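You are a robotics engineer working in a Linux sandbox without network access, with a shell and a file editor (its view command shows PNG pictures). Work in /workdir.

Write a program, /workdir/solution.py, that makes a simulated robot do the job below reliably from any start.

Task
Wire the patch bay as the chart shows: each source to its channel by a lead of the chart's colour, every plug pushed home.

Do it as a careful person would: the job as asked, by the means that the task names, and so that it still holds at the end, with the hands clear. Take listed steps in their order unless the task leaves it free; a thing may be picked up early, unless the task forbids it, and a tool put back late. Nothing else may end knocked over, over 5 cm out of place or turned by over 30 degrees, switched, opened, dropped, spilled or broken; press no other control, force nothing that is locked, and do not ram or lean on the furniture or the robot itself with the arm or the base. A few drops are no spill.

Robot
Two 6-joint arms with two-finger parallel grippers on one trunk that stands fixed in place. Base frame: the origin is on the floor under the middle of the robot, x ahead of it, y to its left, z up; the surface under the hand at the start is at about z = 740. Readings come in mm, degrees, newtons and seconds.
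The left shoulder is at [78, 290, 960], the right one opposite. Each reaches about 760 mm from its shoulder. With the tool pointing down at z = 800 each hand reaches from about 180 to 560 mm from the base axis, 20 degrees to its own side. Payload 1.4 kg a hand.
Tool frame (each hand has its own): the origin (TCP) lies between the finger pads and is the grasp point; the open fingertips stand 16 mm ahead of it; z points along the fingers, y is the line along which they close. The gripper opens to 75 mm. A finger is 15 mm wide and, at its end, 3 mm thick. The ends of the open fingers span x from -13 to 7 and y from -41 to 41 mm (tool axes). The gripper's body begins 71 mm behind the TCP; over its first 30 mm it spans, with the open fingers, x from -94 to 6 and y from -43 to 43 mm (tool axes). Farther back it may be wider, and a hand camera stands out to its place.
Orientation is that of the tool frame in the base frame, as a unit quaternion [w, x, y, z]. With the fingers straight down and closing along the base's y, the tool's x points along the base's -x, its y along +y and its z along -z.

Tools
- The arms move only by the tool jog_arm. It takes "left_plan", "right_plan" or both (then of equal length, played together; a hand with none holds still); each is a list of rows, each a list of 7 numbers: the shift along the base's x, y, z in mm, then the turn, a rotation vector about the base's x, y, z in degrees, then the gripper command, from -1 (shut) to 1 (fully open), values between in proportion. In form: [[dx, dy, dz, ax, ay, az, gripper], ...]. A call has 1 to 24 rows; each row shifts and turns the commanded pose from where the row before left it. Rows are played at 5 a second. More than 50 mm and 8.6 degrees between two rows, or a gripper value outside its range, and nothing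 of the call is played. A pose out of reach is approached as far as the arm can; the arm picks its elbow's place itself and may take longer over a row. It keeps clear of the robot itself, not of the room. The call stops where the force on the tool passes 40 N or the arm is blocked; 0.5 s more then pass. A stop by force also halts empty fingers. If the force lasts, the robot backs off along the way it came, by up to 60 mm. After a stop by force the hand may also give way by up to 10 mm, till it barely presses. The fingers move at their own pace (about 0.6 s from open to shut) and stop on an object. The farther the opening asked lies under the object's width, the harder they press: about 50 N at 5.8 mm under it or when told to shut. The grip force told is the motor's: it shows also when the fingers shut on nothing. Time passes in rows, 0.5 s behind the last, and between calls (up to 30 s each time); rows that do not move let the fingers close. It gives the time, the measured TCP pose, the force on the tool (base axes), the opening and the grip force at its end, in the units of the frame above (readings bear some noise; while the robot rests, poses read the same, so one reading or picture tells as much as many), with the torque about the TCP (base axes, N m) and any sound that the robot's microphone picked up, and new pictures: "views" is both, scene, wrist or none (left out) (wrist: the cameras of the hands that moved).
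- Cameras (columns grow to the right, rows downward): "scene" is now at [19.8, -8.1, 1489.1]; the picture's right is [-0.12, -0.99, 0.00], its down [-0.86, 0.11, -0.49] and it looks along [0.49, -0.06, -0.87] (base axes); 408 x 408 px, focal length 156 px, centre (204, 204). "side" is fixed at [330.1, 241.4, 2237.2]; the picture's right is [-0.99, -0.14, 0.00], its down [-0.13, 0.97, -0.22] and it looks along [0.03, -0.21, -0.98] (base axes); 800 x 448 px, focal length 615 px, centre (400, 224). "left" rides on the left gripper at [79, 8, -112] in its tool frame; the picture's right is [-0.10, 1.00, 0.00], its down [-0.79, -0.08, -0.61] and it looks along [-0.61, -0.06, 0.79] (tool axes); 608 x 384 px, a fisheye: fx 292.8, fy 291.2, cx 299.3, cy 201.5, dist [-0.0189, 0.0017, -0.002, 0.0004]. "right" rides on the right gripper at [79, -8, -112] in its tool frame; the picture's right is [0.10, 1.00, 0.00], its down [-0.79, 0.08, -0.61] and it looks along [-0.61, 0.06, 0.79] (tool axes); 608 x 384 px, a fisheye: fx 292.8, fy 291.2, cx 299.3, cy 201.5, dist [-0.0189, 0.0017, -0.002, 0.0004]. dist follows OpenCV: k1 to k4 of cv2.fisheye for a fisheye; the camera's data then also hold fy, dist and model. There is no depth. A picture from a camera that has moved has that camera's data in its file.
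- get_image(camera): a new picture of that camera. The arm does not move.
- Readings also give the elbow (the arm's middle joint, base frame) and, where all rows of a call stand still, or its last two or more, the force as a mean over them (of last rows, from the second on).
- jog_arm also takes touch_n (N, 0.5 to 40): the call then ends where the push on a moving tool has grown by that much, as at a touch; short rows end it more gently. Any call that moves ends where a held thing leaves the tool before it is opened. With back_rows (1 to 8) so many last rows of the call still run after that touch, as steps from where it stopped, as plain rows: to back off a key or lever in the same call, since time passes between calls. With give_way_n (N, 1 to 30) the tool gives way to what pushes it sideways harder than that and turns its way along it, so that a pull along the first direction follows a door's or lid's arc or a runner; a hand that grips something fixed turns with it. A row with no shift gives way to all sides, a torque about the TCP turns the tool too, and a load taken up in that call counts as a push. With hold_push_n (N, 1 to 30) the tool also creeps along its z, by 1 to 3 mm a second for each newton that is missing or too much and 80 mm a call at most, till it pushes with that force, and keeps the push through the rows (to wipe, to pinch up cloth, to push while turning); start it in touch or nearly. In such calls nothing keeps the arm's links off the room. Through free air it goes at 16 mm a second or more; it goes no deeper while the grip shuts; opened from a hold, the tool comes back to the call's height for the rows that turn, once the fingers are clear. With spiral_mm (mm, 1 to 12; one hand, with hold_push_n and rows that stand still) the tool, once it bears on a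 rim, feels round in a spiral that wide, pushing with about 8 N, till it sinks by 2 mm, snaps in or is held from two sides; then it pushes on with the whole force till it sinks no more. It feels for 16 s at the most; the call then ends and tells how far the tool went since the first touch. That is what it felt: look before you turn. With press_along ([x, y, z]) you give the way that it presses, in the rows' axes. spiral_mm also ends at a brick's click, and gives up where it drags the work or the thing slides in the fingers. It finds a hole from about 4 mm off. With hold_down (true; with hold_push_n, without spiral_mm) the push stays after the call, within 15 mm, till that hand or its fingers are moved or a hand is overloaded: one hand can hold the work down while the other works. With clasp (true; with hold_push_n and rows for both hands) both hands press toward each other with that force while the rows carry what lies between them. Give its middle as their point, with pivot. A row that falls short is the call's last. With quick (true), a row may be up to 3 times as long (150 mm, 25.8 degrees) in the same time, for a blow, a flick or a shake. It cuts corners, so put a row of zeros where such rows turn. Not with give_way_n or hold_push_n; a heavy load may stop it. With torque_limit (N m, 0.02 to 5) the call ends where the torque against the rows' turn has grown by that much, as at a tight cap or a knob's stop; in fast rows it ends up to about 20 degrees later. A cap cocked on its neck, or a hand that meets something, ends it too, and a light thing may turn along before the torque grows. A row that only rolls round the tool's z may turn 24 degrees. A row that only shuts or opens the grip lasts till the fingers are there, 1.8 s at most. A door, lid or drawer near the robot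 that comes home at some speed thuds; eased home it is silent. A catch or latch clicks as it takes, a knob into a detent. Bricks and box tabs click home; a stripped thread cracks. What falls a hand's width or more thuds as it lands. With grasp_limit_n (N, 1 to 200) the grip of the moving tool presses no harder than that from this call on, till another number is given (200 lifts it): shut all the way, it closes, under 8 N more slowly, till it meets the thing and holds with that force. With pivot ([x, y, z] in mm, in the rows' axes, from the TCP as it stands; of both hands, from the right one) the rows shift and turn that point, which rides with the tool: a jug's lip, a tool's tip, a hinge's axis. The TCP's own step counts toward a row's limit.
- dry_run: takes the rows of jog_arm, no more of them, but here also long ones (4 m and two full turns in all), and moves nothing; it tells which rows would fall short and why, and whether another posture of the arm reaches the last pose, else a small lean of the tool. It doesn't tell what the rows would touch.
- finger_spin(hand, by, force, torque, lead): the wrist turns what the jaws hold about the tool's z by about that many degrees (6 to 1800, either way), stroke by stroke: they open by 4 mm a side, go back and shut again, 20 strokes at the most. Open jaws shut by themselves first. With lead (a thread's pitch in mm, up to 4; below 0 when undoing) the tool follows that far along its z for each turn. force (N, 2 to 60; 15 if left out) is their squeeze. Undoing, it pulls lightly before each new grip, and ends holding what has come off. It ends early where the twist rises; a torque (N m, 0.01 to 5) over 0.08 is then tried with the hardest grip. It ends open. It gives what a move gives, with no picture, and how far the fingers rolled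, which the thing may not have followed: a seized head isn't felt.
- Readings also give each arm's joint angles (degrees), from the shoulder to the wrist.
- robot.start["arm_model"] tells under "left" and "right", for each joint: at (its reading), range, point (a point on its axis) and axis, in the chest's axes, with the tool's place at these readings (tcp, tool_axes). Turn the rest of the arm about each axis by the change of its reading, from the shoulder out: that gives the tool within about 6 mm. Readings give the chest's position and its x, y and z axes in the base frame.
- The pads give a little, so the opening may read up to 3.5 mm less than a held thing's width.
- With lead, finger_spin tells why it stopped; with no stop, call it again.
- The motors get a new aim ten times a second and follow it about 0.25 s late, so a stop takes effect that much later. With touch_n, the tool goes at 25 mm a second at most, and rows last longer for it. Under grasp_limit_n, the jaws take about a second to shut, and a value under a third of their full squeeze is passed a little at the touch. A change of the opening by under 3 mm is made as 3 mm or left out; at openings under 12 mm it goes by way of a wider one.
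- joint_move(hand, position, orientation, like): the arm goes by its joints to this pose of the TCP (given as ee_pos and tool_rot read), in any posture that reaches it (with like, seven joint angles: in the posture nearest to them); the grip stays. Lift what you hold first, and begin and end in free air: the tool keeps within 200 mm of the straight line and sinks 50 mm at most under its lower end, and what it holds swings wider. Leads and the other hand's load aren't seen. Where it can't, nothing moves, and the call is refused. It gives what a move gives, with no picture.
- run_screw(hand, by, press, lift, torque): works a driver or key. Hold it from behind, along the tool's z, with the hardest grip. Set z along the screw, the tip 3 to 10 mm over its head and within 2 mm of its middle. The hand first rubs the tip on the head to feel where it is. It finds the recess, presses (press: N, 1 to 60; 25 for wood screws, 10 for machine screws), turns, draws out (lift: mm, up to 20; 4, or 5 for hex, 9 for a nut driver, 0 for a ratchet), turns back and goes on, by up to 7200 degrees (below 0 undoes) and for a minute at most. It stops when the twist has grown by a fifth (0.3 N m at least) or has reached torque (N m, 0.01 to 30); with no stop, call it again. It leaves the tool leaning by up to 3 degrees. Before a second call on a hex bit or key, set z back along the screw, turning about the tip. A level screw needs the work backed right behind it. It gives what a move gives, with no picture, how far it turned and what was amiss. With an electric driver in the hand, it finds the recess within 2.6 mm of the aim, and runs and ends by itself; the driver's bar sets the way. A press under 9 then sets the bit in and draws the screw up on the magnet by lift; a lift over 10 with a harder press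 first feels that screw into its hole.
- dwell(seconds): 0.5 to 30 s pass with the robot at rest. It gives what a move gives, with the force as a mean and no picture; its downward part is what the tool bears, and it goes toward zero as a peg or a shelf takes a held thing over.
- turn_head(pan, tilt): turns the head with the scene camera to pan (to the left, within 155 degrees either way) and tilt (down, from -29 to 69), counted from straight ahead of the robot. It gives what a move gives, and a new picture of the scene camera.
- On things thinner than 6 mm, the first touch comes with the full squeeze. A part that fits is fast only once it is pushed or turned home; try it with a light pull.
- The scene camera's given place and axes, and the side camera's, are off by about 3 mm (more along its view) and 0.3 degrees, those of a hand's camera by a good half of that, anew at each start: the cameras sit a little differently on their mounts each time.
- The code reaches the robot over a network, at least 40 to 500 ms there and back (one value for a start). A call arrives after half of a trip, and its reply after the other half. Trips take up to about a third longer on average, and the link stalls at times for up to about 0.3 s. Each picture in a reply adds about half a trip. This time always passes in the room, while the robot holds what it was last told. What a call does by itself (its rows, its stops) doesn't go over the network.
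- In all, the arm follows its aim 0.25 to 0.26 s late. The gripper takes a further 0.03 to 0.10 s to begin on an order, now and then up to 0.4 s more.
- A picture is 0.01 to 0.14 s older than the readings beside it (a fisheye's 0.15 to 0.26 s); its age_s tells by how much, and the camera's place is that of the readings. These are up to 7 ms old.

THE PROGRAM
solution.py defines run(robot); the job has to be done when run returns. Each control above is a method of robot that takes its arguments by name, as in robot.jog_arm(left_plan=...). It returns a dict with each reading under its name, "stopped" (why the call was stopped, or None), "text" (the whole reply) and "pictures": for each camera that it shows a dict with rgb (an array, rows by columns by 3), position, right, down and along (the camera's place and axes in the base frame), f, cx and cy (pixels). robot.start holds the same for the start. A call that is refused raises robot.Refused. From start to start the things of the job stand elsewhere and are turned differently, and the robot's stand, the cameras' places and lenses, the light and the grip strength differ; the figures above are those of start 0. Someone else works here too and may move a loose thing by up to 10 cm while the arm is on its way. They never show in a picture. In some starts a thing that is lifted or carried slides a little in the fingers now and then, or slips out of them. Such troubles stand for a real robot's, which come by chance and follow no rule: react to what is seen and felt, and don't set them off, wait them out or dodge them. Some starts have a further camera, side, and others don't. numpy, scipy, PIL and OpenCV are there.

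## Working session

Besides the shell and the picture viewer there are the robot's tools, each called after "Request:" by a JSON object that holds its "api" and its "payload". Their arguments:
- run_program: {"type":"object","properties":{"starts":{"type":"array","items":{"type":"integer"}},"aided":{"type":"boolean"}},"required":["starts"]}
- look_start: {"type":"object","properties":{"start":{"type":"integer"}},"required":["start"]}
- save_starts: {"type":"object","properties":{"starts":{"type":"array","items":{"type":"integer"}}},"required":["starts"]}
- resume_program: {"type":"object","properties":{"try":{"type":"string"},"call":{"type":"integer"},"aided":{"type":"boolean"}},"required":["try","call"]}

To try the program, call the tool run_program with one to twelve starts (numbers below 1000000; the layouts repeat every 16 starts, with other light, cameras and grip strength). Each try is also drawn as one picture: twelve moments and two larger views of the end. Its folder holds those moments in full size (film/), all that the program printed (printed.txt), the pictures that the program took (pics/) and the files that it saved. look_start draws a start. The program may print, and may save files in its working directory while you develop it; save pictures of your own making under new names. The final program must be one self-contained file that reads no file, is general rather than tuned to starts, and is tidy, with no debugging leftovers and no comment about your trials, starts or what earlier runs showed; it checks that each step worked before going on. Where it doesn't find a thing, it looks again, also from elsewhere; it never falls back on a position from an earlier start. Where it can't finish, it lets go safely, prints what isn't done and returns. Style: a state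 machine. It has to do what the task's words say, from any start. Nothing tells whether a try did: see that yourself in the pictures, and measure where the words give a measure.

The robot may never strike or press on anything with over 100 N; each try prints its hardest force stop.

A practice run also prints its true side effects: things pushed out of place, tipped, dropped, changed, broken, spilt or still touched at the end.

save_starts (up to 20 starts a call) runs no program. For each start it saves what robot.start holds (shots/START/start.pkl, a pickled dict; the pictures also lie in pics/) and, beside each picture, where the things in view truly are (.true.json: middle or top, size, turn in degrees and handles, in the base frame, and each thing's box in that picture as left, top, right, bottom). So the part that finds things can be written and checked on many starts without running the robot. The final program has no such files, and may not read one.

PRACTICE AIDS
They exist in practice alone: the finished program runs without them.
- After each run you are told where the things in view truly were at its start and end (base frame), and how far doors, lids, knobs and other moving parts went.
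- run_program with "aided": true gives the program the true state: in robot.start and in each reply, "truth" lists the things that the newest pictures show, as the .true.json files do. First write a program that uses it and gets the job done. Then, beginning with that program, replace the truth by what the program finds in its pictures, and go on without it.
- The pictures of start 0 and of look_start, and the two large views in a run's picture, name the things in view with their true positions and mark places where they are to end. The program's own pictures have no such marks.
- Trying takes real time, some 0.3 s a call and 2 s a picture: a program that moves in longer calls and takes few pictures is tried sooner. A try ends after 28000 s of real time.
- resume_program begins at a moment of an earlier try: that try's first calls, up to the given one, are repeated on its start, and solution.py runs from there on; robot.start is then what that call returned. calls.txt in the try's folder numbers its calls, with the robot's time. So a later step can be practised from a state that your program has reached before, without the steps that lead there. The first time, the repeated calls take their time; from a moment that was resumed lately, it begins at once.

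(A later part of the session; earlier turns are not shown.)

View /workdir/work/m.png

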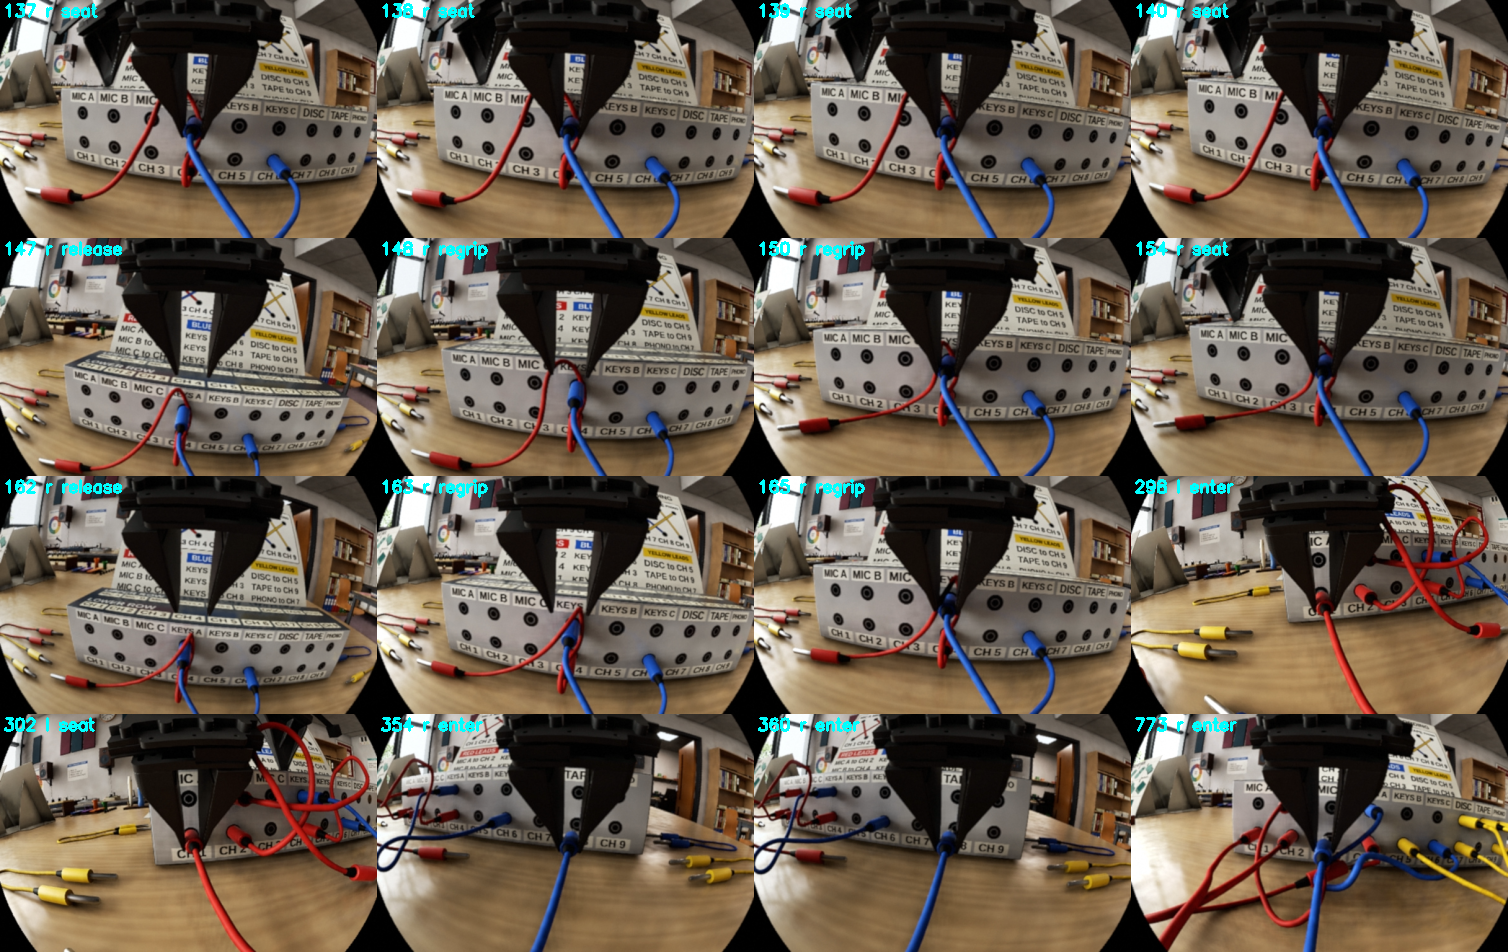

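```bash
cd /workdir; wc -l src/*.py; cat src/a_base.py src/b_arm.py
```

```text
   188 src/a_base.py
   310 src/b_arm.py
   124 src/c_plug.py
   147 src/d_bay.py
   160 src/e_table.py
    51 src/f_chart.py
    84 src/g_grip.py
   151 src/h_cell.py
   246 src/i_fitter.py
   229 src/j_plan.py
   320 src/k_job.py
  2010 total
import collections
import enum
import itertools
import re

import cv2
import numpy as np
from scipy.optimize import least_squares, linear_sum_assignment
from scipy.spatial import ConvexHull
from scipy.spatial.distance import cdist
from scipy.spatial.transform import Rotation

# ---------------------------------------------------------------------------
# Sizes of the things, in mm
# ---------------------------------------------------------------------------

TABLE_Z = 740.0
COLUMNS = 9
JACK_PITCH = 44.0
JACK_RING_RADIUS = 8.0
ROW_HEIGHTS = (70.0, 34.0)          # sources above, channels below
BAY_DEPTH, BAY_LENGTH, BAY_HEIGHT = 110.0, 428.0, 99.0
# Bay frame: origin at the foot of the front's middle, x into the bay, z up.
JACKS = np.array([[0.0, (COLUMNS // 2 - column) * JACK_PITCH, height]
                  for height in ROW_HEIGHTS for column in range(COLUMNS)])

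PLUG_RADIUS = 7.0
PLUG_HALF = 17.0                    # half the length of the coloured body
PIN_LENGTH = 30.0
BOOT_LENGTH = 12.0
BOOT_RADII = (4.0, 2.8)
CORD_LENGTH = 270.0
CORD_RADIUS = 2.3
COLOURS = ("red", "blue", "yellow")

UP = np.array([0.0, 0.0, 1.0])
CAMERA = np.array([79.0, 0.0, -112.0])      # in the tool's frame


# ---------------------------------------------------------------------------
# Geometry
# ---------------------------------------------------------------------------

def unit(v):
    v = np.asarray(v, float)
    return v / np.maximum(np.linalg.norm(v, axis=-1, keepdims=True), 1e-9)


def turn(vector):
    """Rotation matrix of a rotation vector in degrees."""
    return cv2.Rodrigues(np.radians(np.asarray(vector, float)))[0]


def turn_vector(matrix):
    return np.degrees(Rotation.from_matrix(matrix).as_rotvec())


def heading(yaw):
    return np.array([np.cos(np.radians(yaw)), np.sin(np.radians(yaw)), 0.0])


def yaw_of(v):
    return float(np.degrees(np.arctan2(v[1], v[0])))


def wrap(angle):
    return (angle + 180.0) % 360.0 - 180.0


def attitude(yaw, tilt, roll=0.0):
    """Tool axes: fingers down, swung forward by tilt, leant right by roll, turned by yaw."""
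    return turn([0, 0, yaw]) @ turn([roll, 0, 0]) @ turn([0, -tilt, 0]) @ np.diag([-1.0, 1.0, -1.0])


def angles_of(rotation):
    """The yaw, tilt and roll of an attitude."""
    yaw, roll, pitch = Rotation.from_matrix(rotation @ np.diag([-1.0, 1.0, -1.0])).as_euler("ZXY", degrees=True)
    return np.array([yaw, -pitch, roll])


class Frame:
    """A rigid pose: maps points of its own axes into those of its parent."""

    def __init__(self, origin, axes):
        self.origin, self.axes = np.array(origin, float), np.array(axes, float)

    def __call__(self, points):
        return np.asarray(points, float) @ self.axes.T + self.origin

    def __matmul__(self, other):
        return Frame(self(other.origin), self.axes @ other.axes)

    @property
    def inverse(self):
        return Frame(-self.axes.T @ self.origin, self.axes.T)

    def nudged(self, shift, rotation=(0, 0, 0), about=None):
        """Turned about a point (the origin unless given) and shifted, both in the parent's axes."""
        about, step = self.origin if about is None else about, turn(rotation)
        return Frame(about + step @ (self.origin - about) + shift, step @ self.axes)


def sample(image, uv):
    """Bilinear samples of an image at any array of pixel positions."""
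    flat = np.nan_to_num(uv.reshape(-1, 2), nan=-9.0).astype(np.float32)
    count = len(flat)
    flat = np.pad(flat, ((0, -count % 512), (0, 0))).reshape(-1, 512, 2)
    out = cv2.remap(image, flat, None, cv2.INTER_LINEAR, borderMode=cv2.BORDER_REPLICATE)
    return out.reshape((-1,) + image.shape[2:])[:count].reshape(uv.shape[:-1] + image.shape[2:])


class View:
    """A hand camera's picture and the camera's pose (axes: right, down, along)."""

    def __init__(self, picture, camera):
        self.rgb = np.asarray(picture["rgb"])
        self.focal = np.array([picture["f"], picture.get("fy", picture["f"])], float)
        self.centre = np.array([picture["cx"], picture["cy"]], float)
        self.dist = np.array(picture["dist"], float)
        self.camera = camera
        self.layers = {}

    def placed(self, camera):
        """The same picture with another camera pose."""
        other = object.__new__(View)
        other.__dict__.update(self.__dict__, camera=camera)
        return other

    def mask_hand(self, mount, opening):
        """Note which pixels show the room: those inside the lens's circle and off the gripper."""
        height, width = self.rgb.shape[:2]
        grid = np.stack(np.meshgrid(np.arange(width), np.arange(height)), -1)
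        clear = (np.linalg.norm((grid - self.centre) / self.focal, axis=-1) < 1.02).astype(np.uint8)
        half = opening / 2
        fingers = ((9, half + 5, 19), (-9, half + 5, 19), (9, half + 12, -15), (9, half + 25, -48), (-94, half + 25, -50))
        for part in (fingers, ((9, 46, -56), (9, 52, -110), (-94, 46, -56))):
            corners = self.placed(mount).project([(x, side * y, z) for side in (-1, 1) for x, y, z in part])
            cv2.fillConvexPoly(clear, cv2.convexHull(np.round(corners).astype(np.int32)), 0)
        self.layers["clear"] = clear.astype(np.float32)

    def _stretch(self, theta):
        t, k = theta * theta, self.dist
        return 1 + t * (k[0] + t * (k[1] + t * (k[2] + t * k[3])))

    def project(self, points):
        local = (np.asarray(points, float) - self.camera.origin) @ self.camera.axes
        radius = np.maximum(np.hypot(local[..., 0], local[..., 1]), 1e-9)
        theta = np.minimum(np.arctan2(radius, local[..., 2]), 1.7)
        return self.centre + self.focal * local[..., :2] * (theta * self._stretch(theta) / radius)[..., None]

    def rays(self, uv):
        xy = (np.asarray(uv, float) - self.centre) / self.focal
        bent = np.maximum(np.linalg.norm(xy, axis=-1), 1e-9)
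        theta = bent
        for _ in range(5):
            theta = bent / self._stretch(theta)
        local = np.concatenate([xy * (np.sin(theta) / bent)[..., None], np.cos(theta)[..., None]], -1)
        return local @ self.camera.axes.T

    def shows(self, uv, margin=3):
        """Which pixel positions lie in the picture and inside the lens's circle."""
        height, width = self.rgb.shape[:2]
        return ((uv[..., 0] > margin) & (uv[..., 0] < width - 1 - margin)
                & (uv[..., 1] > margin) & (uv[..., 1] < height - 1 - margin)
                & (np.linalg.norm((uv - self.centre) / self.focal, axis=-1) < 1.02))

    def clear(self, uv):
        """Which pixel positions show the room rather than the gripper."""
        return self.shows(uv) & (sample(self.layers["clear"], uv) > 0.99)

    def layer(self, name):
        """Brightness, or how strongly each pixel has one of the leads' colours."""
        if name not in self.layers:
            smooth = cv2.GaussianBlur(self.rgb.astype(np.float32), (0, 0), 0.6)
            r, g, b = cv2.split(smooth)
            self.layers.update(
                grey=(r + g + b) / 3,
                red=(r - np.maximum(g, b)) / (r + g + 24),
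                blue=(b - r) / (b + r + 24),
                yellow=(g - b) / (g + b + 24) - 1.5 * np.maximum((r - g) / (r + g + 24) - 0.2, 0))
        return self.layers[name]

    def chroma(self, colour):
        """A colour difference that is zero for greys; unlike a ratio, it keeps edges where they are."""
        if "chroma " + colour not in self.layers:
            r, g, b = cv2.split(cv2.GaussianBlur(self.rgb.astype(np.float32), (0, 0), 0.6))
            self.layers.update({"chroma red": r - g, "chroma blue": b - r, "chroma yellow": g - b})
        return self.layers["chroma " + colour]


# ---------------------------------------------------------------------------
# Arms
# ---------------------------------------------------------------------------

class Setback(Exception):
    """A step did not work; the job looks again and plans anew."""


class Chain:
    """An arm's kinematics, from the model that the robot gives."""

    USED = [0, 1, 3, 4, 5, 6]       # of the seven angles in a reading, one never moves

    def __init__(self, start, hand):
        model = start["arm_model"][hand]
        chest = Frame(start["chest position"], np.array(start["chest axes"], float).T)
        self.zero = np.array(model["at"], float)[self.USED]
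        self.low, self.high = np.array(model["range"], float)[self.USED].T
        self.points = chest(model["point"])[self.USED]
        self.hinges = unit(np.array(model["axis"], float)[self.USED] @ chest.axes.T)
        u, _, v = np.linalg.svd(chest.axes @ np.array(model["tool_axes"], float).T)
        self.tool = Frame(chest(model["tcp"]), u @ v)

    def links(self, joints):
        """The tool's pose, and each joint's point and axis."""
        rotation, shift = np.eye(3), np.zeros(3)
        points, hinges = np.empty((6, 3)), np.empty((6, 3))
        for i in range(6):
            points[i], hinges[i] = rotation @ self.points[i] + shift, rotation @ self.hinges[i]
            step = turn(hinges[i] * (joints[i] - self.zero[i]))
            rotation, shift = step @ rotation, step @ (shift - points[i]) + points[i]
        return Frame(shift, rotation) @ self.tool, points, hinges

    def pose(self, joints):
        return self.links(joints)[0]

    def jacobian(self, joints, point=None):
        """Shift of a point on the tool (mm) and turn of the tool (degrees) per degree of each joint."""
        tool, points, hinges = self.links(joints)
        lever = (tool.origin if point is None else point) - points
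        return np.vstack([np.radians(np.cross(hinges, lever).T), hinges.T])

    def solve(self, pose):
        """Joint angles, elbow up, for a tool pose; None if it is too far. Limits are not checked.

        The first joint swings the arm's plane, the next three bend in it, and the last two meet
        in the wrist, so the angles follow in closed form.
        """
        def swing(hinge, a, b):
            return np.degrees(np.arctan2(hinge @ np.cross(a, b), a @ b - (a @ hinge) * (b @ hinge)))

        p, h, change = self.points, self.hinges, pose @ self.tool.inverse
        wrist = p[5] + h[5] * ((p[4] - p[5]) @ h[5])
        goal = change(wrist)
        first = swing(h[0], wrist - p[0], goal - p[0])
        back = turn(-first * h[0])
        rotation, goal = back @ change.axes, back @ (goal - p[0]) + p[0]
        last = rotation @ h[5]
        if abs(last @ h[1]) > 0.9995:
            return None
        sideways = unit(np.cross(last, h[1])) * np.sign(np.cross(h[5], h[1]) @ h[4])
        pitch = swing(h[1], h[4], sideways)
        level = turn(pitch * h[1])
        fifth = swing(h[4], h[5], level.T @ last)
        sixth = swing(h[5], h[4], (level @ turn(fifth * h[4])).T @ rotation @ h[4])
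        upper, fore, reach = (v - h[1] * (v @ h[1]) for v in (
            p[2] - p[1], p[3] - p[2], goal - level @ (wrist - p[3]) - p[1]))
        cosine = (reach @ reach - upper @ upper - fore @ fore) / (2 * np.linalg.norm(upper) * np.linalg.norm(fore))
        if abs(cosine) > 1:
            return None
        bend = swing(h[1], upper, fore)
        third = np.sign(bend) * np.degrees(np.arccos(cosine)) - bend
        second = swing(h[1], upper + turn(third * h[1]) @ fore, reach)
        senses = np.sign(h[1:4] @ h[1])
        return wrap(self.zero + [first, *(senses * [second, third, pitch - second - third]), fifth, sixth])

    def polish(self, joints, pose):
        """Joint angles that meet a pose exactly, from angles that nearly do."""
        for _ in range(2):
            tool = self.pose(joints)
            error = np.concatenate([pose.origin - tool.origin, turn_vector(pose.axes @ tool.axes.T)])
            joints = joints + np.linalg.lstsq(self.jacobian(joints), error, rcond=1e-4)[0]
        return joints


def gap(a, b):
    """Distance (mm) and angle (degrees) between two poses."""
    return np.linalg.norm(b.origin - a.origin), np.linalg.norm(turn_vector(b.axes @ a.axes.T))


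class Arm:
    """One soft arm, steered in joint angles so that friction, backlash and give can be made up for."""

    STIFFNESS = np.array([80.0, 80.0, 80.0, 10.0, 10.0, 10.0])      # N m per radian
    FRICTION = np.array([0.48, 1.1, 0.88, 0.8, 0.64, 0.54])         # degrees that a moving joint lags
    BACKLASH = np.array([0.15, 0.1, 0.05, 0.55, 0.6, 1.4])          # degrees that a link trails its motor
    MARGINS = np.array([4.0, 4.0, 10.0, 4.0, 6.0, 4.0])             # degrees kept from the joints' limits
    LAST_ROOM = -2.5                                                # how far corrections may eat into them
    MOST_LAG = (181.0, 34.2)                                        # a little more counts as a blocked arm

    def __init__(self, robot, hand):
        self.robot, self.hand, self.side = robot, hand, 1 if hand == "left" else -1
        self.fellow = None          # the other arm
        self.chain = Chain(robot.start, hand)
        self.offsets = np.zeros(6)
        self.lags = np.array([-self.FRICTION, self.FRICTION])
        self.aim = self.reading = self.chain.polish(self.chain.zero, self.read_pose(robot.start))
        self.sense = np.zeros(6)
        self.opening = self.width = robot.start[hand + "_grip_width"]
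        self.mount = None
        self.view = None
        self.gripped = None         # where a plug was meant to sit in the fingers, in the tool's frame
        self.held = None            # where it was last seen to sit

    # -- where the arm is

    def read_pose(self, reply):
        w, x, y, z = reply[self.hand + "_tool_rot"]
        return Frame(reply[self.hand + "_ee_pos"], Rotation.from_quat([x, y, z, w]).as_matrix())

    @property
    def joints(self):
        """The best guess of the true joint angles."""
        return self.reading + self.offsets - self.BACKLASH * np.tanh((self.aim - self.reading) / 0.3)

    @property
    def pose(self):
        return self.chain.pose(self.joints)

    def room(self, pose):
        """Degrees that all joints have to spare in a pose; below zero if it lies beyond the arm.

        Each 2 mm between the hand's camera and the robot's own stand count as a degree.
        """
        joints = self.chain.solve(pose)
        if joints is None:
            return -90.0
        joints, (x, _, z) = joints - self.offsets, pose(CAMERA)
        spare = np.minimum(joints - self.chain.low, self.chain.high - joints) - self.MARGINS
        return float(min(spare.min(), (x - np.interp(z, (880, 910), (202, 158))) / 2))

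    def solve(self, pose, spare=0.0):
        """True joint angles for a pose, or None if it lies beyond the arm."""
        return self.chain.polish(self.chain.solve(pose), pose) if self.room(pose) > spare else None

    def radial(self, point):
        """The yaw in which the arm reaches a point without turning its wrist."""
        return yaw_of(point - self.chain.points[0])

    def skeleton(self, joints):
        """Points along the forearm, the hand and the camera's bracket."""
        pose, (_, _, elbow, pitch, _, wrist), _ = self.chain.links(joints)
        palm = pose([-30, 0, -60])
        ends = ((elbow, pitch), (pitch, wrist), (wrist, palm), (palm, pose.origin), (wrist, pose(CAMERA)))
        return np.vstack([np.linspace(a, b, 6) for a, b in ends])

    def give(self, joints, force, point=None):
        """Degrees by which the motors must aim past the joints to bear with a pure force on a point of the tool."""
        return np.degrees(np.degrees(self.chain.jacobian(joints, point)[:3]).T @ force / 1000 / self.STIFFNESS)

    def way(self, direction):
        """Degrees of each joint per mm of straight travel."""
        return np.linalg.solve(self.chain.jacobian(self.joints), np.concatenate([unit(direction), np.zeros(3)]))

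    # -- talking to the robot

    def take(self, reply):
        """Note what a reply tells of this arm. After a stop, both arms aim at where they are."""
        read = self.read_pose(reply)
        self.reading = self.chain.polish(np.array(reply[self.hand + "_joint angles"], float)[Chain.USED], read)
        self.width = reply[self.hand + "_grip_width"]
        if reply["stopped"]:
            self.aim = self.reading
        picture = reply["pictures"].get(self.hand)
        if picture is not None:
            if self.mount is None:
                u, _, v = np.linalg.svd(np.array([picture[k] for k in ("right", "down", "along")], float).T)
                self.mount = read.inverse @ Frame(picture["position"], u @ v)
            self.view = View(picture, self.pose @ self.mount)
            self.view.mask_hand(self.mount, self.width)

    def send(self, aims, look):
        """Play one call, with a row for each aim."""
        aims = [self.aim] + aims
        poses, grip = [self.chain.pose(aim) for aim in aims], float(np.clip(self.opening / 37.5 - 1, -1, 1))
        rows = [[*np.round([*(b.origin - a.origin), *turn_vector(b.axes @ a.axes.T)], 6).tolist(), grip]
                for a, b in zip(poses, poses[1:])]
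        reply = self.robot.jog_arm(**{self.hand + "_plan": rows}, **({"views": "wrist"} if look else {}))
        self.aim = aims[-1]
        short = re.search(r"out of reach.*\(row (\d+): ([^;]*); short by ([\d.]+) mm", reply["text"])
        if short:
            row = int(short[1])
            missing = min(float(short[3]) / (gap(poses[row - 1], poses[row])[0] + 1e-6), 1)
            self.aim = aims[row] + missing * (aims[row - 1] - aims[row])
        self.take(reply)
        self.fellow.take(reply)
        if reply["stopped"] or short:
            raise Setback(f"the {self.hand} arm: {reply['stopped'] or short[2]}")

    def play(self, aims, rest=1, look=False, opening=None):
        """Send the motors through these aims, one a row, and wait `rest` rows."""
        if opening is not None:
            self.opening = opening
        rows = [self.aim]
        for aim in aims:
            distance, angle = gap(self.chain.pose(rows[-1]), self.chain.pose(aim))
            rows += list(np.linspace(rows[-1], aim, int(max(distance / 44, angle / 7.5)) + 2)[1:])
        rows = rows[1:] + rows[-1:] * (rest + look)
        calls = -(-len(rows) // 24)
        for call in range(calls):
            self.send(rows[call * len(rows) // calls:(call + 1) * len(rows) // calls], look and call == calls - 1)

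    def trim(self, lag, spread):
        """In free air the motors lag by about so much; take anything more as an error in the reckoned aim."""
        self.aim = self.reading + np.clip(self.aim - self.reading, lag - spread * self.FRICTION, lag + spread * self.FRICTION)

    def look(self):
        self.play([], rest=0, look=True)
        return self.view

    def grip(self, opening, look=False):
        self.play([], rest=4, look=look, opening=opening)

    # -- moving

    def paced(self, path, speed):
        """Joint angles along a path, one set a row, easing in and out."""
        poses = [self.chain.pose(joints) for joints in path]
        costs = [max(distance / speed, angle / min(7.0, speed / 4), np.abs(b - a).max() / 9)
                 for (distance, angle), a, b in zip(map(gap, poses, poses[1:]), path, path[1:])]
        marks = np.concatenate([[0], np.cumsum(costs)])
        count = int(np.ceil(marks[-1])) + 2
        paces = np.minimum(np.minimum(np.arange(1, count + 1) / 2, (np.arange(count, 0, -1) / 3) ** 1.5), 1)
        stations = np.cumsum(paces) / paces.sum() * marks[-1]
        return np.array([np.interp(stations, marks, column) for column in np.transpose(path)]).T

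    def aims_for(self, targets):
        """Motor aims that bring the links to these true angles against friction and backlash."""
        aims, here = [], self.joints
        for target in targets:
            moving = np.abs(target - here) > 0.04
            self.sense = np.where(moving, np.sign(target - here), self.sense)
            here = np.where(moving, target, here)
            lag = np.where(self.sense > 0, self.lags[1], self.lags[0]) * np.abs(self.sense)
            aims.append(target - self.offsets + self.sense * self.BACKLASH + lag)
        return aims

    def line(self, start, end):
        """Joint angles along a straight line, leaving out what is beyond reach on the way."""
        first, last = angles_of(start.axes), angles_of(end.axes)
        count = int(max(np.linalg.norm(end.origin - start.origin) / 25, np.abs(last - first).max() / 8)) + 1
        poses = [Frame(start.origin + share * (end.origin - start.origin), attitude(*(first + share * (last - first))))
                 for share in np.linspace(0, 1, count + 1)[1:]]
        return [self.solve(pose, self.LAST_ROOM) for pose in poses if self.room(pose) > self.LAST_ROOM]

    def follow(self, *poses, speed=40.0, **options):
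        """Go in straight lines through poses, as far as they are within reach."""
        path = [self.joints] * 2
        for start, end in zip((self.pose,) + poses, poses):
            path += self.line(start, end)
        self.play(self.aims_for(self.paced(path, speed)), **options)

    def move(self, *poses, **options):
        """Follow poses to the last one, which has to be within reach."""
        if self.room(poses[-1]) < self.LAST_ROOM:
            raise Setback(f"the {self.hand} arm can't reach {np.round(poses[-1].origin)}")
        self.follow(*poses, **options)

    def settle(self, pose, direction, run=8.0, **options):
        """Come to a pose exactly, by a run-up in which every joint already turns as it will next."""
        target = self.solve(pose, self.LAST_ROOM)
        if target is None:
            raise Setback(f"the {self.hand} arm can't reach {np.round(pose.origin)}")
        way = np.linalg.solve(self.chain.jacobian(target), np.concatenate([unit(direction), np.zeros(3)]))
        sense = np.where(way < 0, -1.0, 1.0)
        back = target - run * way - sense * (0.1 + 0.3 * self.FRICTION + 0.3 * self.BACKLASH)
        there = list(self.paced([self.joints, back], 25.0)[1:])
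        ahead = [back + share * (target - back) for share in (0.0, 0.35, 0.65, 0.85, 0.95, 1.0)]
        self.play(self.aims_for(there + ahead), **options)
        self.trim(sense * self.FRICTION, 1.0)
        self.lags[(sense > 0).astype(int), np.arange(6)] = self.aim - self.reading

    def press(self, force, point, advance=0.0, wiggle=0.0, rows=4, **options):
        """Bear with a pure force on a point of the tool, expecting it to yield by `advance` mm.

        With a wiggle, the tool then circles about that point by so many degrees, which frees a canted pin.
        """
        way = self.way(force)
        give = self.give(self.joints, force, point) + advance * way + np.where(way > 0, self.lags[1], self.lags[0])
        here = self.chain.pose(self.reading)
        for _ in range(40):
            aim = self.reading + give
            if (np.all(np.array(gap(here, self.chain.pose(aim))) < self.MOST_LAG)
                    and np.all((aim > self.chain.low + 1) & (aim < self.chain.high - 1))):
                break
            give *= 0.97
        aims = list(np.linspace(self.aim, self.reading + give, rows + 1)[1:])
        if wiggle:
            across = unit(np.cross(UP, force))
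            turns = np.hstack([np.zeros((2, 3)), wiggle * np.array([across, np.cross(unit(force), across)])])
            swings = np.linalg.solve(self.chain.jacobian(self.joints, point), turns.T)
            aims += [aims[-1] + size * swings @ heading(45 * row)[:2] for row, size in enumerate([0.5] + [1] * 8 + [0.5, 0])]
        self.play(aims, **options)

    def relax(self, **options):
        """Stop bearing on anything."""
        for rows in (5, 1):
            self.play(np.linspace(self.aim, self.reading, rows + 1)[1:], **(options if rows == 1 else {"rest": 0}))
```

```bash
cd /workdir; cat src/c_plug.py src/d_bay.py
```

```text
# ---------------------------------------------------------------------------
# Plugs: outline fit
# ---------------------------------------------------------------------------

def outline(eye, centre, axis, ends, radii, count):
    """Closed outline, as seen from eye, of cones given by arrays of centres and axes.

    Gives the points and, for each, how far round it lies from the side facing the eye.
    """
    offset = eye - centre
    level = np.sum(offset * axis, -1, keepdims=True)
    across = offset - level * axis
    distance = np.maximum(np.linalg.norm(across, axis=-1, keepdims=True), max(radii) + 0.5)
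    near = unit(across)
    side = np.cross(axis, near)
    limb = np.arccos(np.mean(radii) / distance)
    arc = np.linspace(1, -1, count + 2)[1:-1]
    run = np.linspace(0, 1, count)
    rear = np.where(level < ends[0], np.pi - arc * (np.pi - limb), arc * limb)
    front = np.where(level > ends[1], np.pi + arc * (np.pi - limb), -arc * limb)
    angle = np.concatenate([rear, -limb + 0 * run, front, limb + 0 * run], -1)
    share = np.concatenate([0 * run, run, 0 * run + 1, run[::-1]])
    station = ends[0] + share * (ends[1] - ends[0])
    radius = radii[0] + share * (radii[1] - radii[0])
    spokes = np.cos(angle)[..., None] * near[..., None, :] + np.sin(angle)[..., None] * side[..., None, :]
    return centre[..., None, :] + station[:, None] * axis[..., None, :] + radius[:, None] * spokes, angle


def outward(uv):
    """Outward normals of closed pixel outlines."""
    tangent = np.roll(uv, -1, -2) - np.roll(uv, 1, -2)
    normal = unit(np.stack([tangent[..., 1], -tangent[..., 0]], -1))
    sense = np.sum(normal * (uv - uv.mean(-2, keepdims=True)), (-1, -2), keepdims=True)
    return normal * np.sign(sense)


def plug_edges(view, centre, axis, count):
    """Pixels, normals (leading out of the colour) and weights of the outlines of body, black boot and cord's start."""
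    eye, half, end = view.camera.origin, PLUG_HALF - 0.5, -PLUG_HALF - BOOT_LENGTH
    behind = np.sum((eye - centre) * axis, -1, keepdims=True) < 0
    body, angle = outline(eye, centre, axis, (-half, half), (PLUG_RADIUS - 0.2,) * 2, count)
    boot, _ = outline(eye, centre, axis, (end, -PLUG_HALF), BOOT_RADII[::-1], count // 2)
    cord, _ = outline(eye, centre, axis, (end - 3, end), (CORD_RADIUS,) * 2, count // 2)
    body, boot, cord = map(view.project, (body, boot, cord))
    weights = [1.0 * (np.cos(angle) > -0.7), behind * np.repeat([0.0, 0.6, 0.6, 0.6], count // 2),
               behind * np.repeat([0.0, 0.7, 2.0, 0.7], count // 2)]
    return (np.concatenate([body, boot, cord], -2), np.concatenate([outward(body), -outward(boot), outward(cord)], -2),
            np.concatenate(weights, -1))


def edge_strength(view, colour, uv, normal, reach):
    """How sharply the plug's colour ends at the pixels of an outline."""
    chroma = view.chroma(colour)
    return np.maximum(sample(chroma, uv - reach * normal) - sample(chroma, uv + reach * normal), 0) / 80


class Plug:
    """A plug's body centre and the direction of its pin."""

    def __init__(self, colour, centre, axis, quality=0.0):
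        self.colour, self.centre, self.axis, self.quality = colour, np.array(centre, float), unit(axis), quality

    @property
    def tip(self):
        return self.centre + (PLUG_HALF + PIN_LENGTH) * self.axis

    @property
    def boot(self):
        return self.centre - (PLUG_HALF + BOOT_LENGTH) * self.axis

    @property
    def yaw(self):
        return yaw_of(self.axis)

    def gap(self, other):
        return float(np.linalg.norm(self.centre - other.centre))

    def moved(self, frame):
        return Plug(self.colour, frame(self.centre), frame.axes @ self.axis, self.quality)


def fit_plug(view, guess, across, spread, search=None):
    """Fit a plug's outline to the picture.

    The five unknowns are shifts along the axis, along `across` and square to both (mm), and
    swings of the axis toward those two (degrees). `spread` is how far each may plausibly be
    from the guess; `search` gives, for each, the values to try first.
    """
    colour = guess.colour
    side = unit(across - np.dot(across, guess.axis) * guess.axis)
    frame = np.array([guess.axis, side, np.cross(guess.axis, side)])
    spread = np.array(spread, float)

    def pose(x):
        return guess.centre + x[..., :3] @ frame, unit(guess.axis + np.radians(x[..., 3:]) @ frame[1:])

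    def refine(x):
        count, quality = 14, 0.0
        for reach in (3.0, 2.0, 1.5, 1.5, 1.25):
            uv, normal, weight = plug_edges(view, *pose(x + np.vstack([np.zeros(5), 0.1 * np.eye(5)])), count)
            slope = (np.sum((uv[1:] - uv[0]) * normal[0], -1) / 0.1).T
            offsets = np.arange(-reach, reach + 0.01, 0.25)
            strength = edge_strength(view, colour, uv[0] + offsets[:, None, None] * normal[0], normal[0], 1.0)
            peak = strength.max(0)
            crest = np.maximum(strength - 0.75 * peak, 0) + 1e-9
            error = offsets @ crest / crest.sum(0)
            usable = weight[0] * view.shows(uv[0])
            trust = usable * np.minimum(peak / 0.2, 1) / (1 + (error / (0.5 * reach)) ** 2) / 0.5 ** 2
            hessian = slope.T @ (slope * trust[:, None]) + np.diag(spread ** -2)
            x = x + np.linalg.solve(hessian, slope.T @ (trust * error) - x / spread ** 2)
            quality = np.sum(usable * np.minimum(peak / 0.15, 1) * np.exp(-error ** 2)) / weight[0].sum()
        return quality - 0.005 * np.sum((x / spread) ** 2), quality, x

    starts = np.zeros((1, 5))
    if search is not None:
        trials = np.array(list(itertools.product(*search)), float)
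        uv, normal, weight = plug_edges(view, *pose(trials), 6)
        strength = np.sqrt(edge_strength(view, colour, uv, normal, 2.0))
        score = np.sum(weight * strength, -1) / weight.sum(-1) - 0.003 * np.sum((trials / spread) ** 2, -1)
        starts = trials[np.argsort(-score)[:3]]
    _, quality, best = max(map(refine, starts), key=lambda result: result[0])
    return Plug(colour, *pose(best), quality)


# ---------------------------------------------------------------------------
# The patch bay
# ---------------------------------------------------------------------------

class Panel:
    """The look of the bay's front, by which the bay's pose is found in a picture.

    At first it is a drawing of the jacks; later it is put together from pictures, so that the
    labels serve as well when the jacks are filled.
    """

    LEFT, TOP = 212, 98             # bay coordinates of the first pixel; a pixel is 1 mm
    SHAPE = (92, 425)

    def __init__(self):
        points = self.grid(0, 0)
        distance = np.linalg.norm(points[:, :, None] - JACKS, axis=-1).min(-1)
        self.texture = np.clip((distance - JACK_RING_RADIUS) / 2 + 0.5, 0, 1).astype(np.float32)
        self.patches = [(int(self.TOP - z) - 11, int(self.LEFT - y) - 13, 23, 27) for _, y, z in JACKS]

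    def grid(self, rows, columns, step=1):
        """Bay coordinates of the texture's pixels and of so many more all round."""
        y, z = np.meshgrid(self.LEFT - np.arange(-columns, self.SHAPE[1] + columns, step),
                           self.TOP - np.arange(-rows, self.SHAPE[0] + rows, step))
        return np.stack([0.0 * y, y, z], -1)

    def learn(self, sightings):
        """Make the texture from views and the bay's pose in each, preferring the closest."""
        total, weights = 0.0, 1e-12
        for view, bay in sightings:
            points = bay(self.grid(0, 0))
            uv, ray = view.project(points), points - view.camera.origin
            weight = view.clear(uv) * (100 * (ray @ bay.axes[:, 0]) / np.sum(ray * ray, -1)) ** 6
            shade = sample(view.layer("grey"), uv)
            total, weights = total + weight * shade / np.median(shade[weight > 0]), weights + weight
        self.texture = (total / weights).astype(np.float32)
        self.patches = self.patches[:len(JACKS)] + [
            (row, int(self.LEFT - y) + start, 13, 21)
            for y in JACKS[:COLUMNS, 1] for row in (3, 77) for start in (-20, 0)]

    def search(self, view, guess, depths, yaws, rolls, reach):
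        """Coarse poses of the bay, best first, within reach (up and sideways, mm) of those tried."""
        def detail(image):
            image = np.log(np.maximum(image, 0) + 0.15 * np.median(image) + 1e-3)
            return np.clip(cv2.GaussianBlur(image, (0, 0), 1.2) - cv2.GaussianBlur(image, (0, 0), 4), -0.3, 0.3)

        template, points, found = detail(self.texture[::3, ::3].copy()), self.grid(*reach, step=3), []
        for depth, yaw, roll in itertools.product(depths, yaws, rolls):
            bay = guess.nudged(depth * guess.axes[:, 0], guess.axes @ [roll, 0, yaw])
            image = detail(sample(view.layer("grey"), view.project(bay(points))))
            _, score, _, (column, row) = cv2.minMaxLoc(cv2.matchTemplate(image, template, cv2.TM_CCOEFF_NORMED))
            found.append((score, bay.nudged(bay.axes @ [0, reach[1] - 3 * column, reach[0] - 3 * row])))
        return [bay for _, bay in sorted(found, key=lambda item: -item[0])]

    def matches(self, view, bay, reach):
        """The patches' middles in the bay's frame, the pixels where they show, and their numbers."""
        uv = view.project(bay(self.grid(reach, reach)))
        image, clear = sample(view.layer("grey"), uv), view.clear(uv)
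        points, seen, numbers = [], [], []
        for number, (row, column, height, width) in enumerate(self.patches):
            score = cv2.matchTemplate(image[row:row + height + 2 * reach, column:column + width + 2 * reach],
                                      self.texture[row:row + height, column:column + width], cv2.TM_CCOEFF_NORMED)
            _, best, _, (x, y) = cv2.minMaxLoc(score)
            if best < 0.8 or min(x, y) == 0 or max(x, y) == 2 * reach:
                continue
            if not clear[row + y:row + y + height, column + x:column + x + width].all():
                continue
            fine = [(a - c) / min(2 * (a - 2 * b + c), -1e-6) for a, b, c in (score[y, x - 1:x + 2], score[y - 1:y + 2, x])]
            point = np.array([0.0, self.LEFT - column - (width - 1) / 2, self.TOP - row - (height - 1) / 2])
            points.append(point)
            seen.append(point - [0, x + fine[0] - reach, y + fine[1] - reach])
            numbers.append(number)
        return np.reshape(points, (-1, 3)), view.project(bay(np.reshape(seen, (-1, 3)))), np.array(numbers, int)

    def fit(self, view, guess):
        """The bay's pose near a guess, and the numbers of the patches that agree with it."""
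        bay, agreeing = guess, np.zeros(0, int)
        for reach, scale in ((9, 2.0), (5, 0.7), (3, 0.35)):
            points, uv, numbers = self.matches(view, bay, reach)
            if len(points) < 5:
                return guess, np.zeros(0, int)
            for widening in (4, 2, 1, 1):
                steps = [bay.nudged(x[:3], x[3:]) for x in np.vstack([np.zeros(6), 0.05 * np.eye(6)])]
                pixels = np.array([view.project(step(points)) for step in steps])
                error, slope = uv - pixels[0], (pixels[1:] - pixels[0]).reshape(6, -1).T / 0.05
                trust = np.repeat(1 / (1 + np.sum(error ** 2, -1) / (scale * widening) ** 2), 2) / 0.3 ** 2
                drift = np.concatenate([guess.origin - bay.origin, turn_vector(guess.axes @ bay.axes.T)])
                prior = np.repeat([15.0, 2.0], 3) ** -2
                x = np.linalg.solve(slope.T @ (slope * trust[:, None]) + np.diag(prior),
                                    slope.T @ (trust * error.ravel()) + prior * drift)
                bay = bay.nudged(x[:3], x[3:])
            agreeing = numbers[np.linalg.norm(uv - view.project(bay(points)), axis=-1) < 0.9]
        return bay, agreeing

    def best_fit(self, view, guesses):
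        return max((self.fit(view, guess) for guess in guesses), key=lambda result: len(result[1]))

    def locate(self, view, guess):
        """The bay's pose in a picture, also if it has been pushed aside; None if it doesn't show."""
        bay, agreeing = self.best_fit(view, [guess] + self.search(view, guess, (-12, 0, 12), (-3, 0, 3), (-2, 0, 2), (18, 24))[:2])
        if len(agreeing) < 16:
            wider = self.search(view, guess, range(-105, 106, 15), range(-15, 16, 5), (-2, 0, 2), (24, 135))
            bay, agreeing = self.best_fit(view, [bay] + wider[:6])
        shifted = [bay.nudged(columns * JACK_PITCH * bay.axes[:, 1]) for columns in (0, -1, 1, -2, 2)]
        bay, agreeing = self.best_fit(view, shifted)
        return bay if len(agreeing) >= 10 else None


def jack_plug(bay, jack, colour, depth=PIN_LENGTH):
    """A plug in line with a jack, its tip so far in."""
    return Plug(colour, bay(JACKS[jack] + [depth - PIN_LENGTH - PLUG_HALF, 0, 0]), bay.axes[:, 0])


def jack_name(jack):
    return f"source {jack + 1}" if jack < COLUMNS else f"channel {jack - COLUMNS + 1}"


def upright(bay):
    """The nearest pose in which the bay stands on the table."""
    middle = bay([0, 0, 60])
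    return Frame([middle[0], middle[1], TABLE_Z], turn([0, 0, yaw_of(bay.axes[:, 1]) - 90]))


def calibrate(arms, sightings, bay):
    """Set the arms' joint offsets so that all sightings (arm, joints, bay seen from the tool) agree.

    Gives the bay's pose and how far the sightings still differ, in mm.
    """
    def unpack(x):
        return bay.nudged([x[0], x[1], 0], [0, 0, x[2]]), dict(zip(arms, x[3:].reshape(-1, 6)))

    def residuals(x):
        true, offsets = unpack(x)
        rows = [x[3:] / np.tile([1.0, 0.7, 0.7, 2.0, 2.0, 2.0], len(arms))]
        for arm, joints, seen in sightings:
            error = true.inverse @ arm.chain.pose(joints + offsets[arm]) @ seen
            rows += [error([0, 0, 50]) / 3 - [0, 0, 50 / 3], turn_vector(error.axes) / 0.6]
        return np.concatenate(rows)

    result = least_squares(residuals, np.zeros(3 + 6 * len(arms)), loss="soft_l1", f_scale=2.0)
    bay, offsets = unpack(result.x)
    for arm in arms:
        arm.offsets = offsets[arm]
    misses = result.fun[6 * len(arms):].reshape(-1, 6)[:, :3] * 3
    return bay, np.linalg.norm(misses, axis=1)
```

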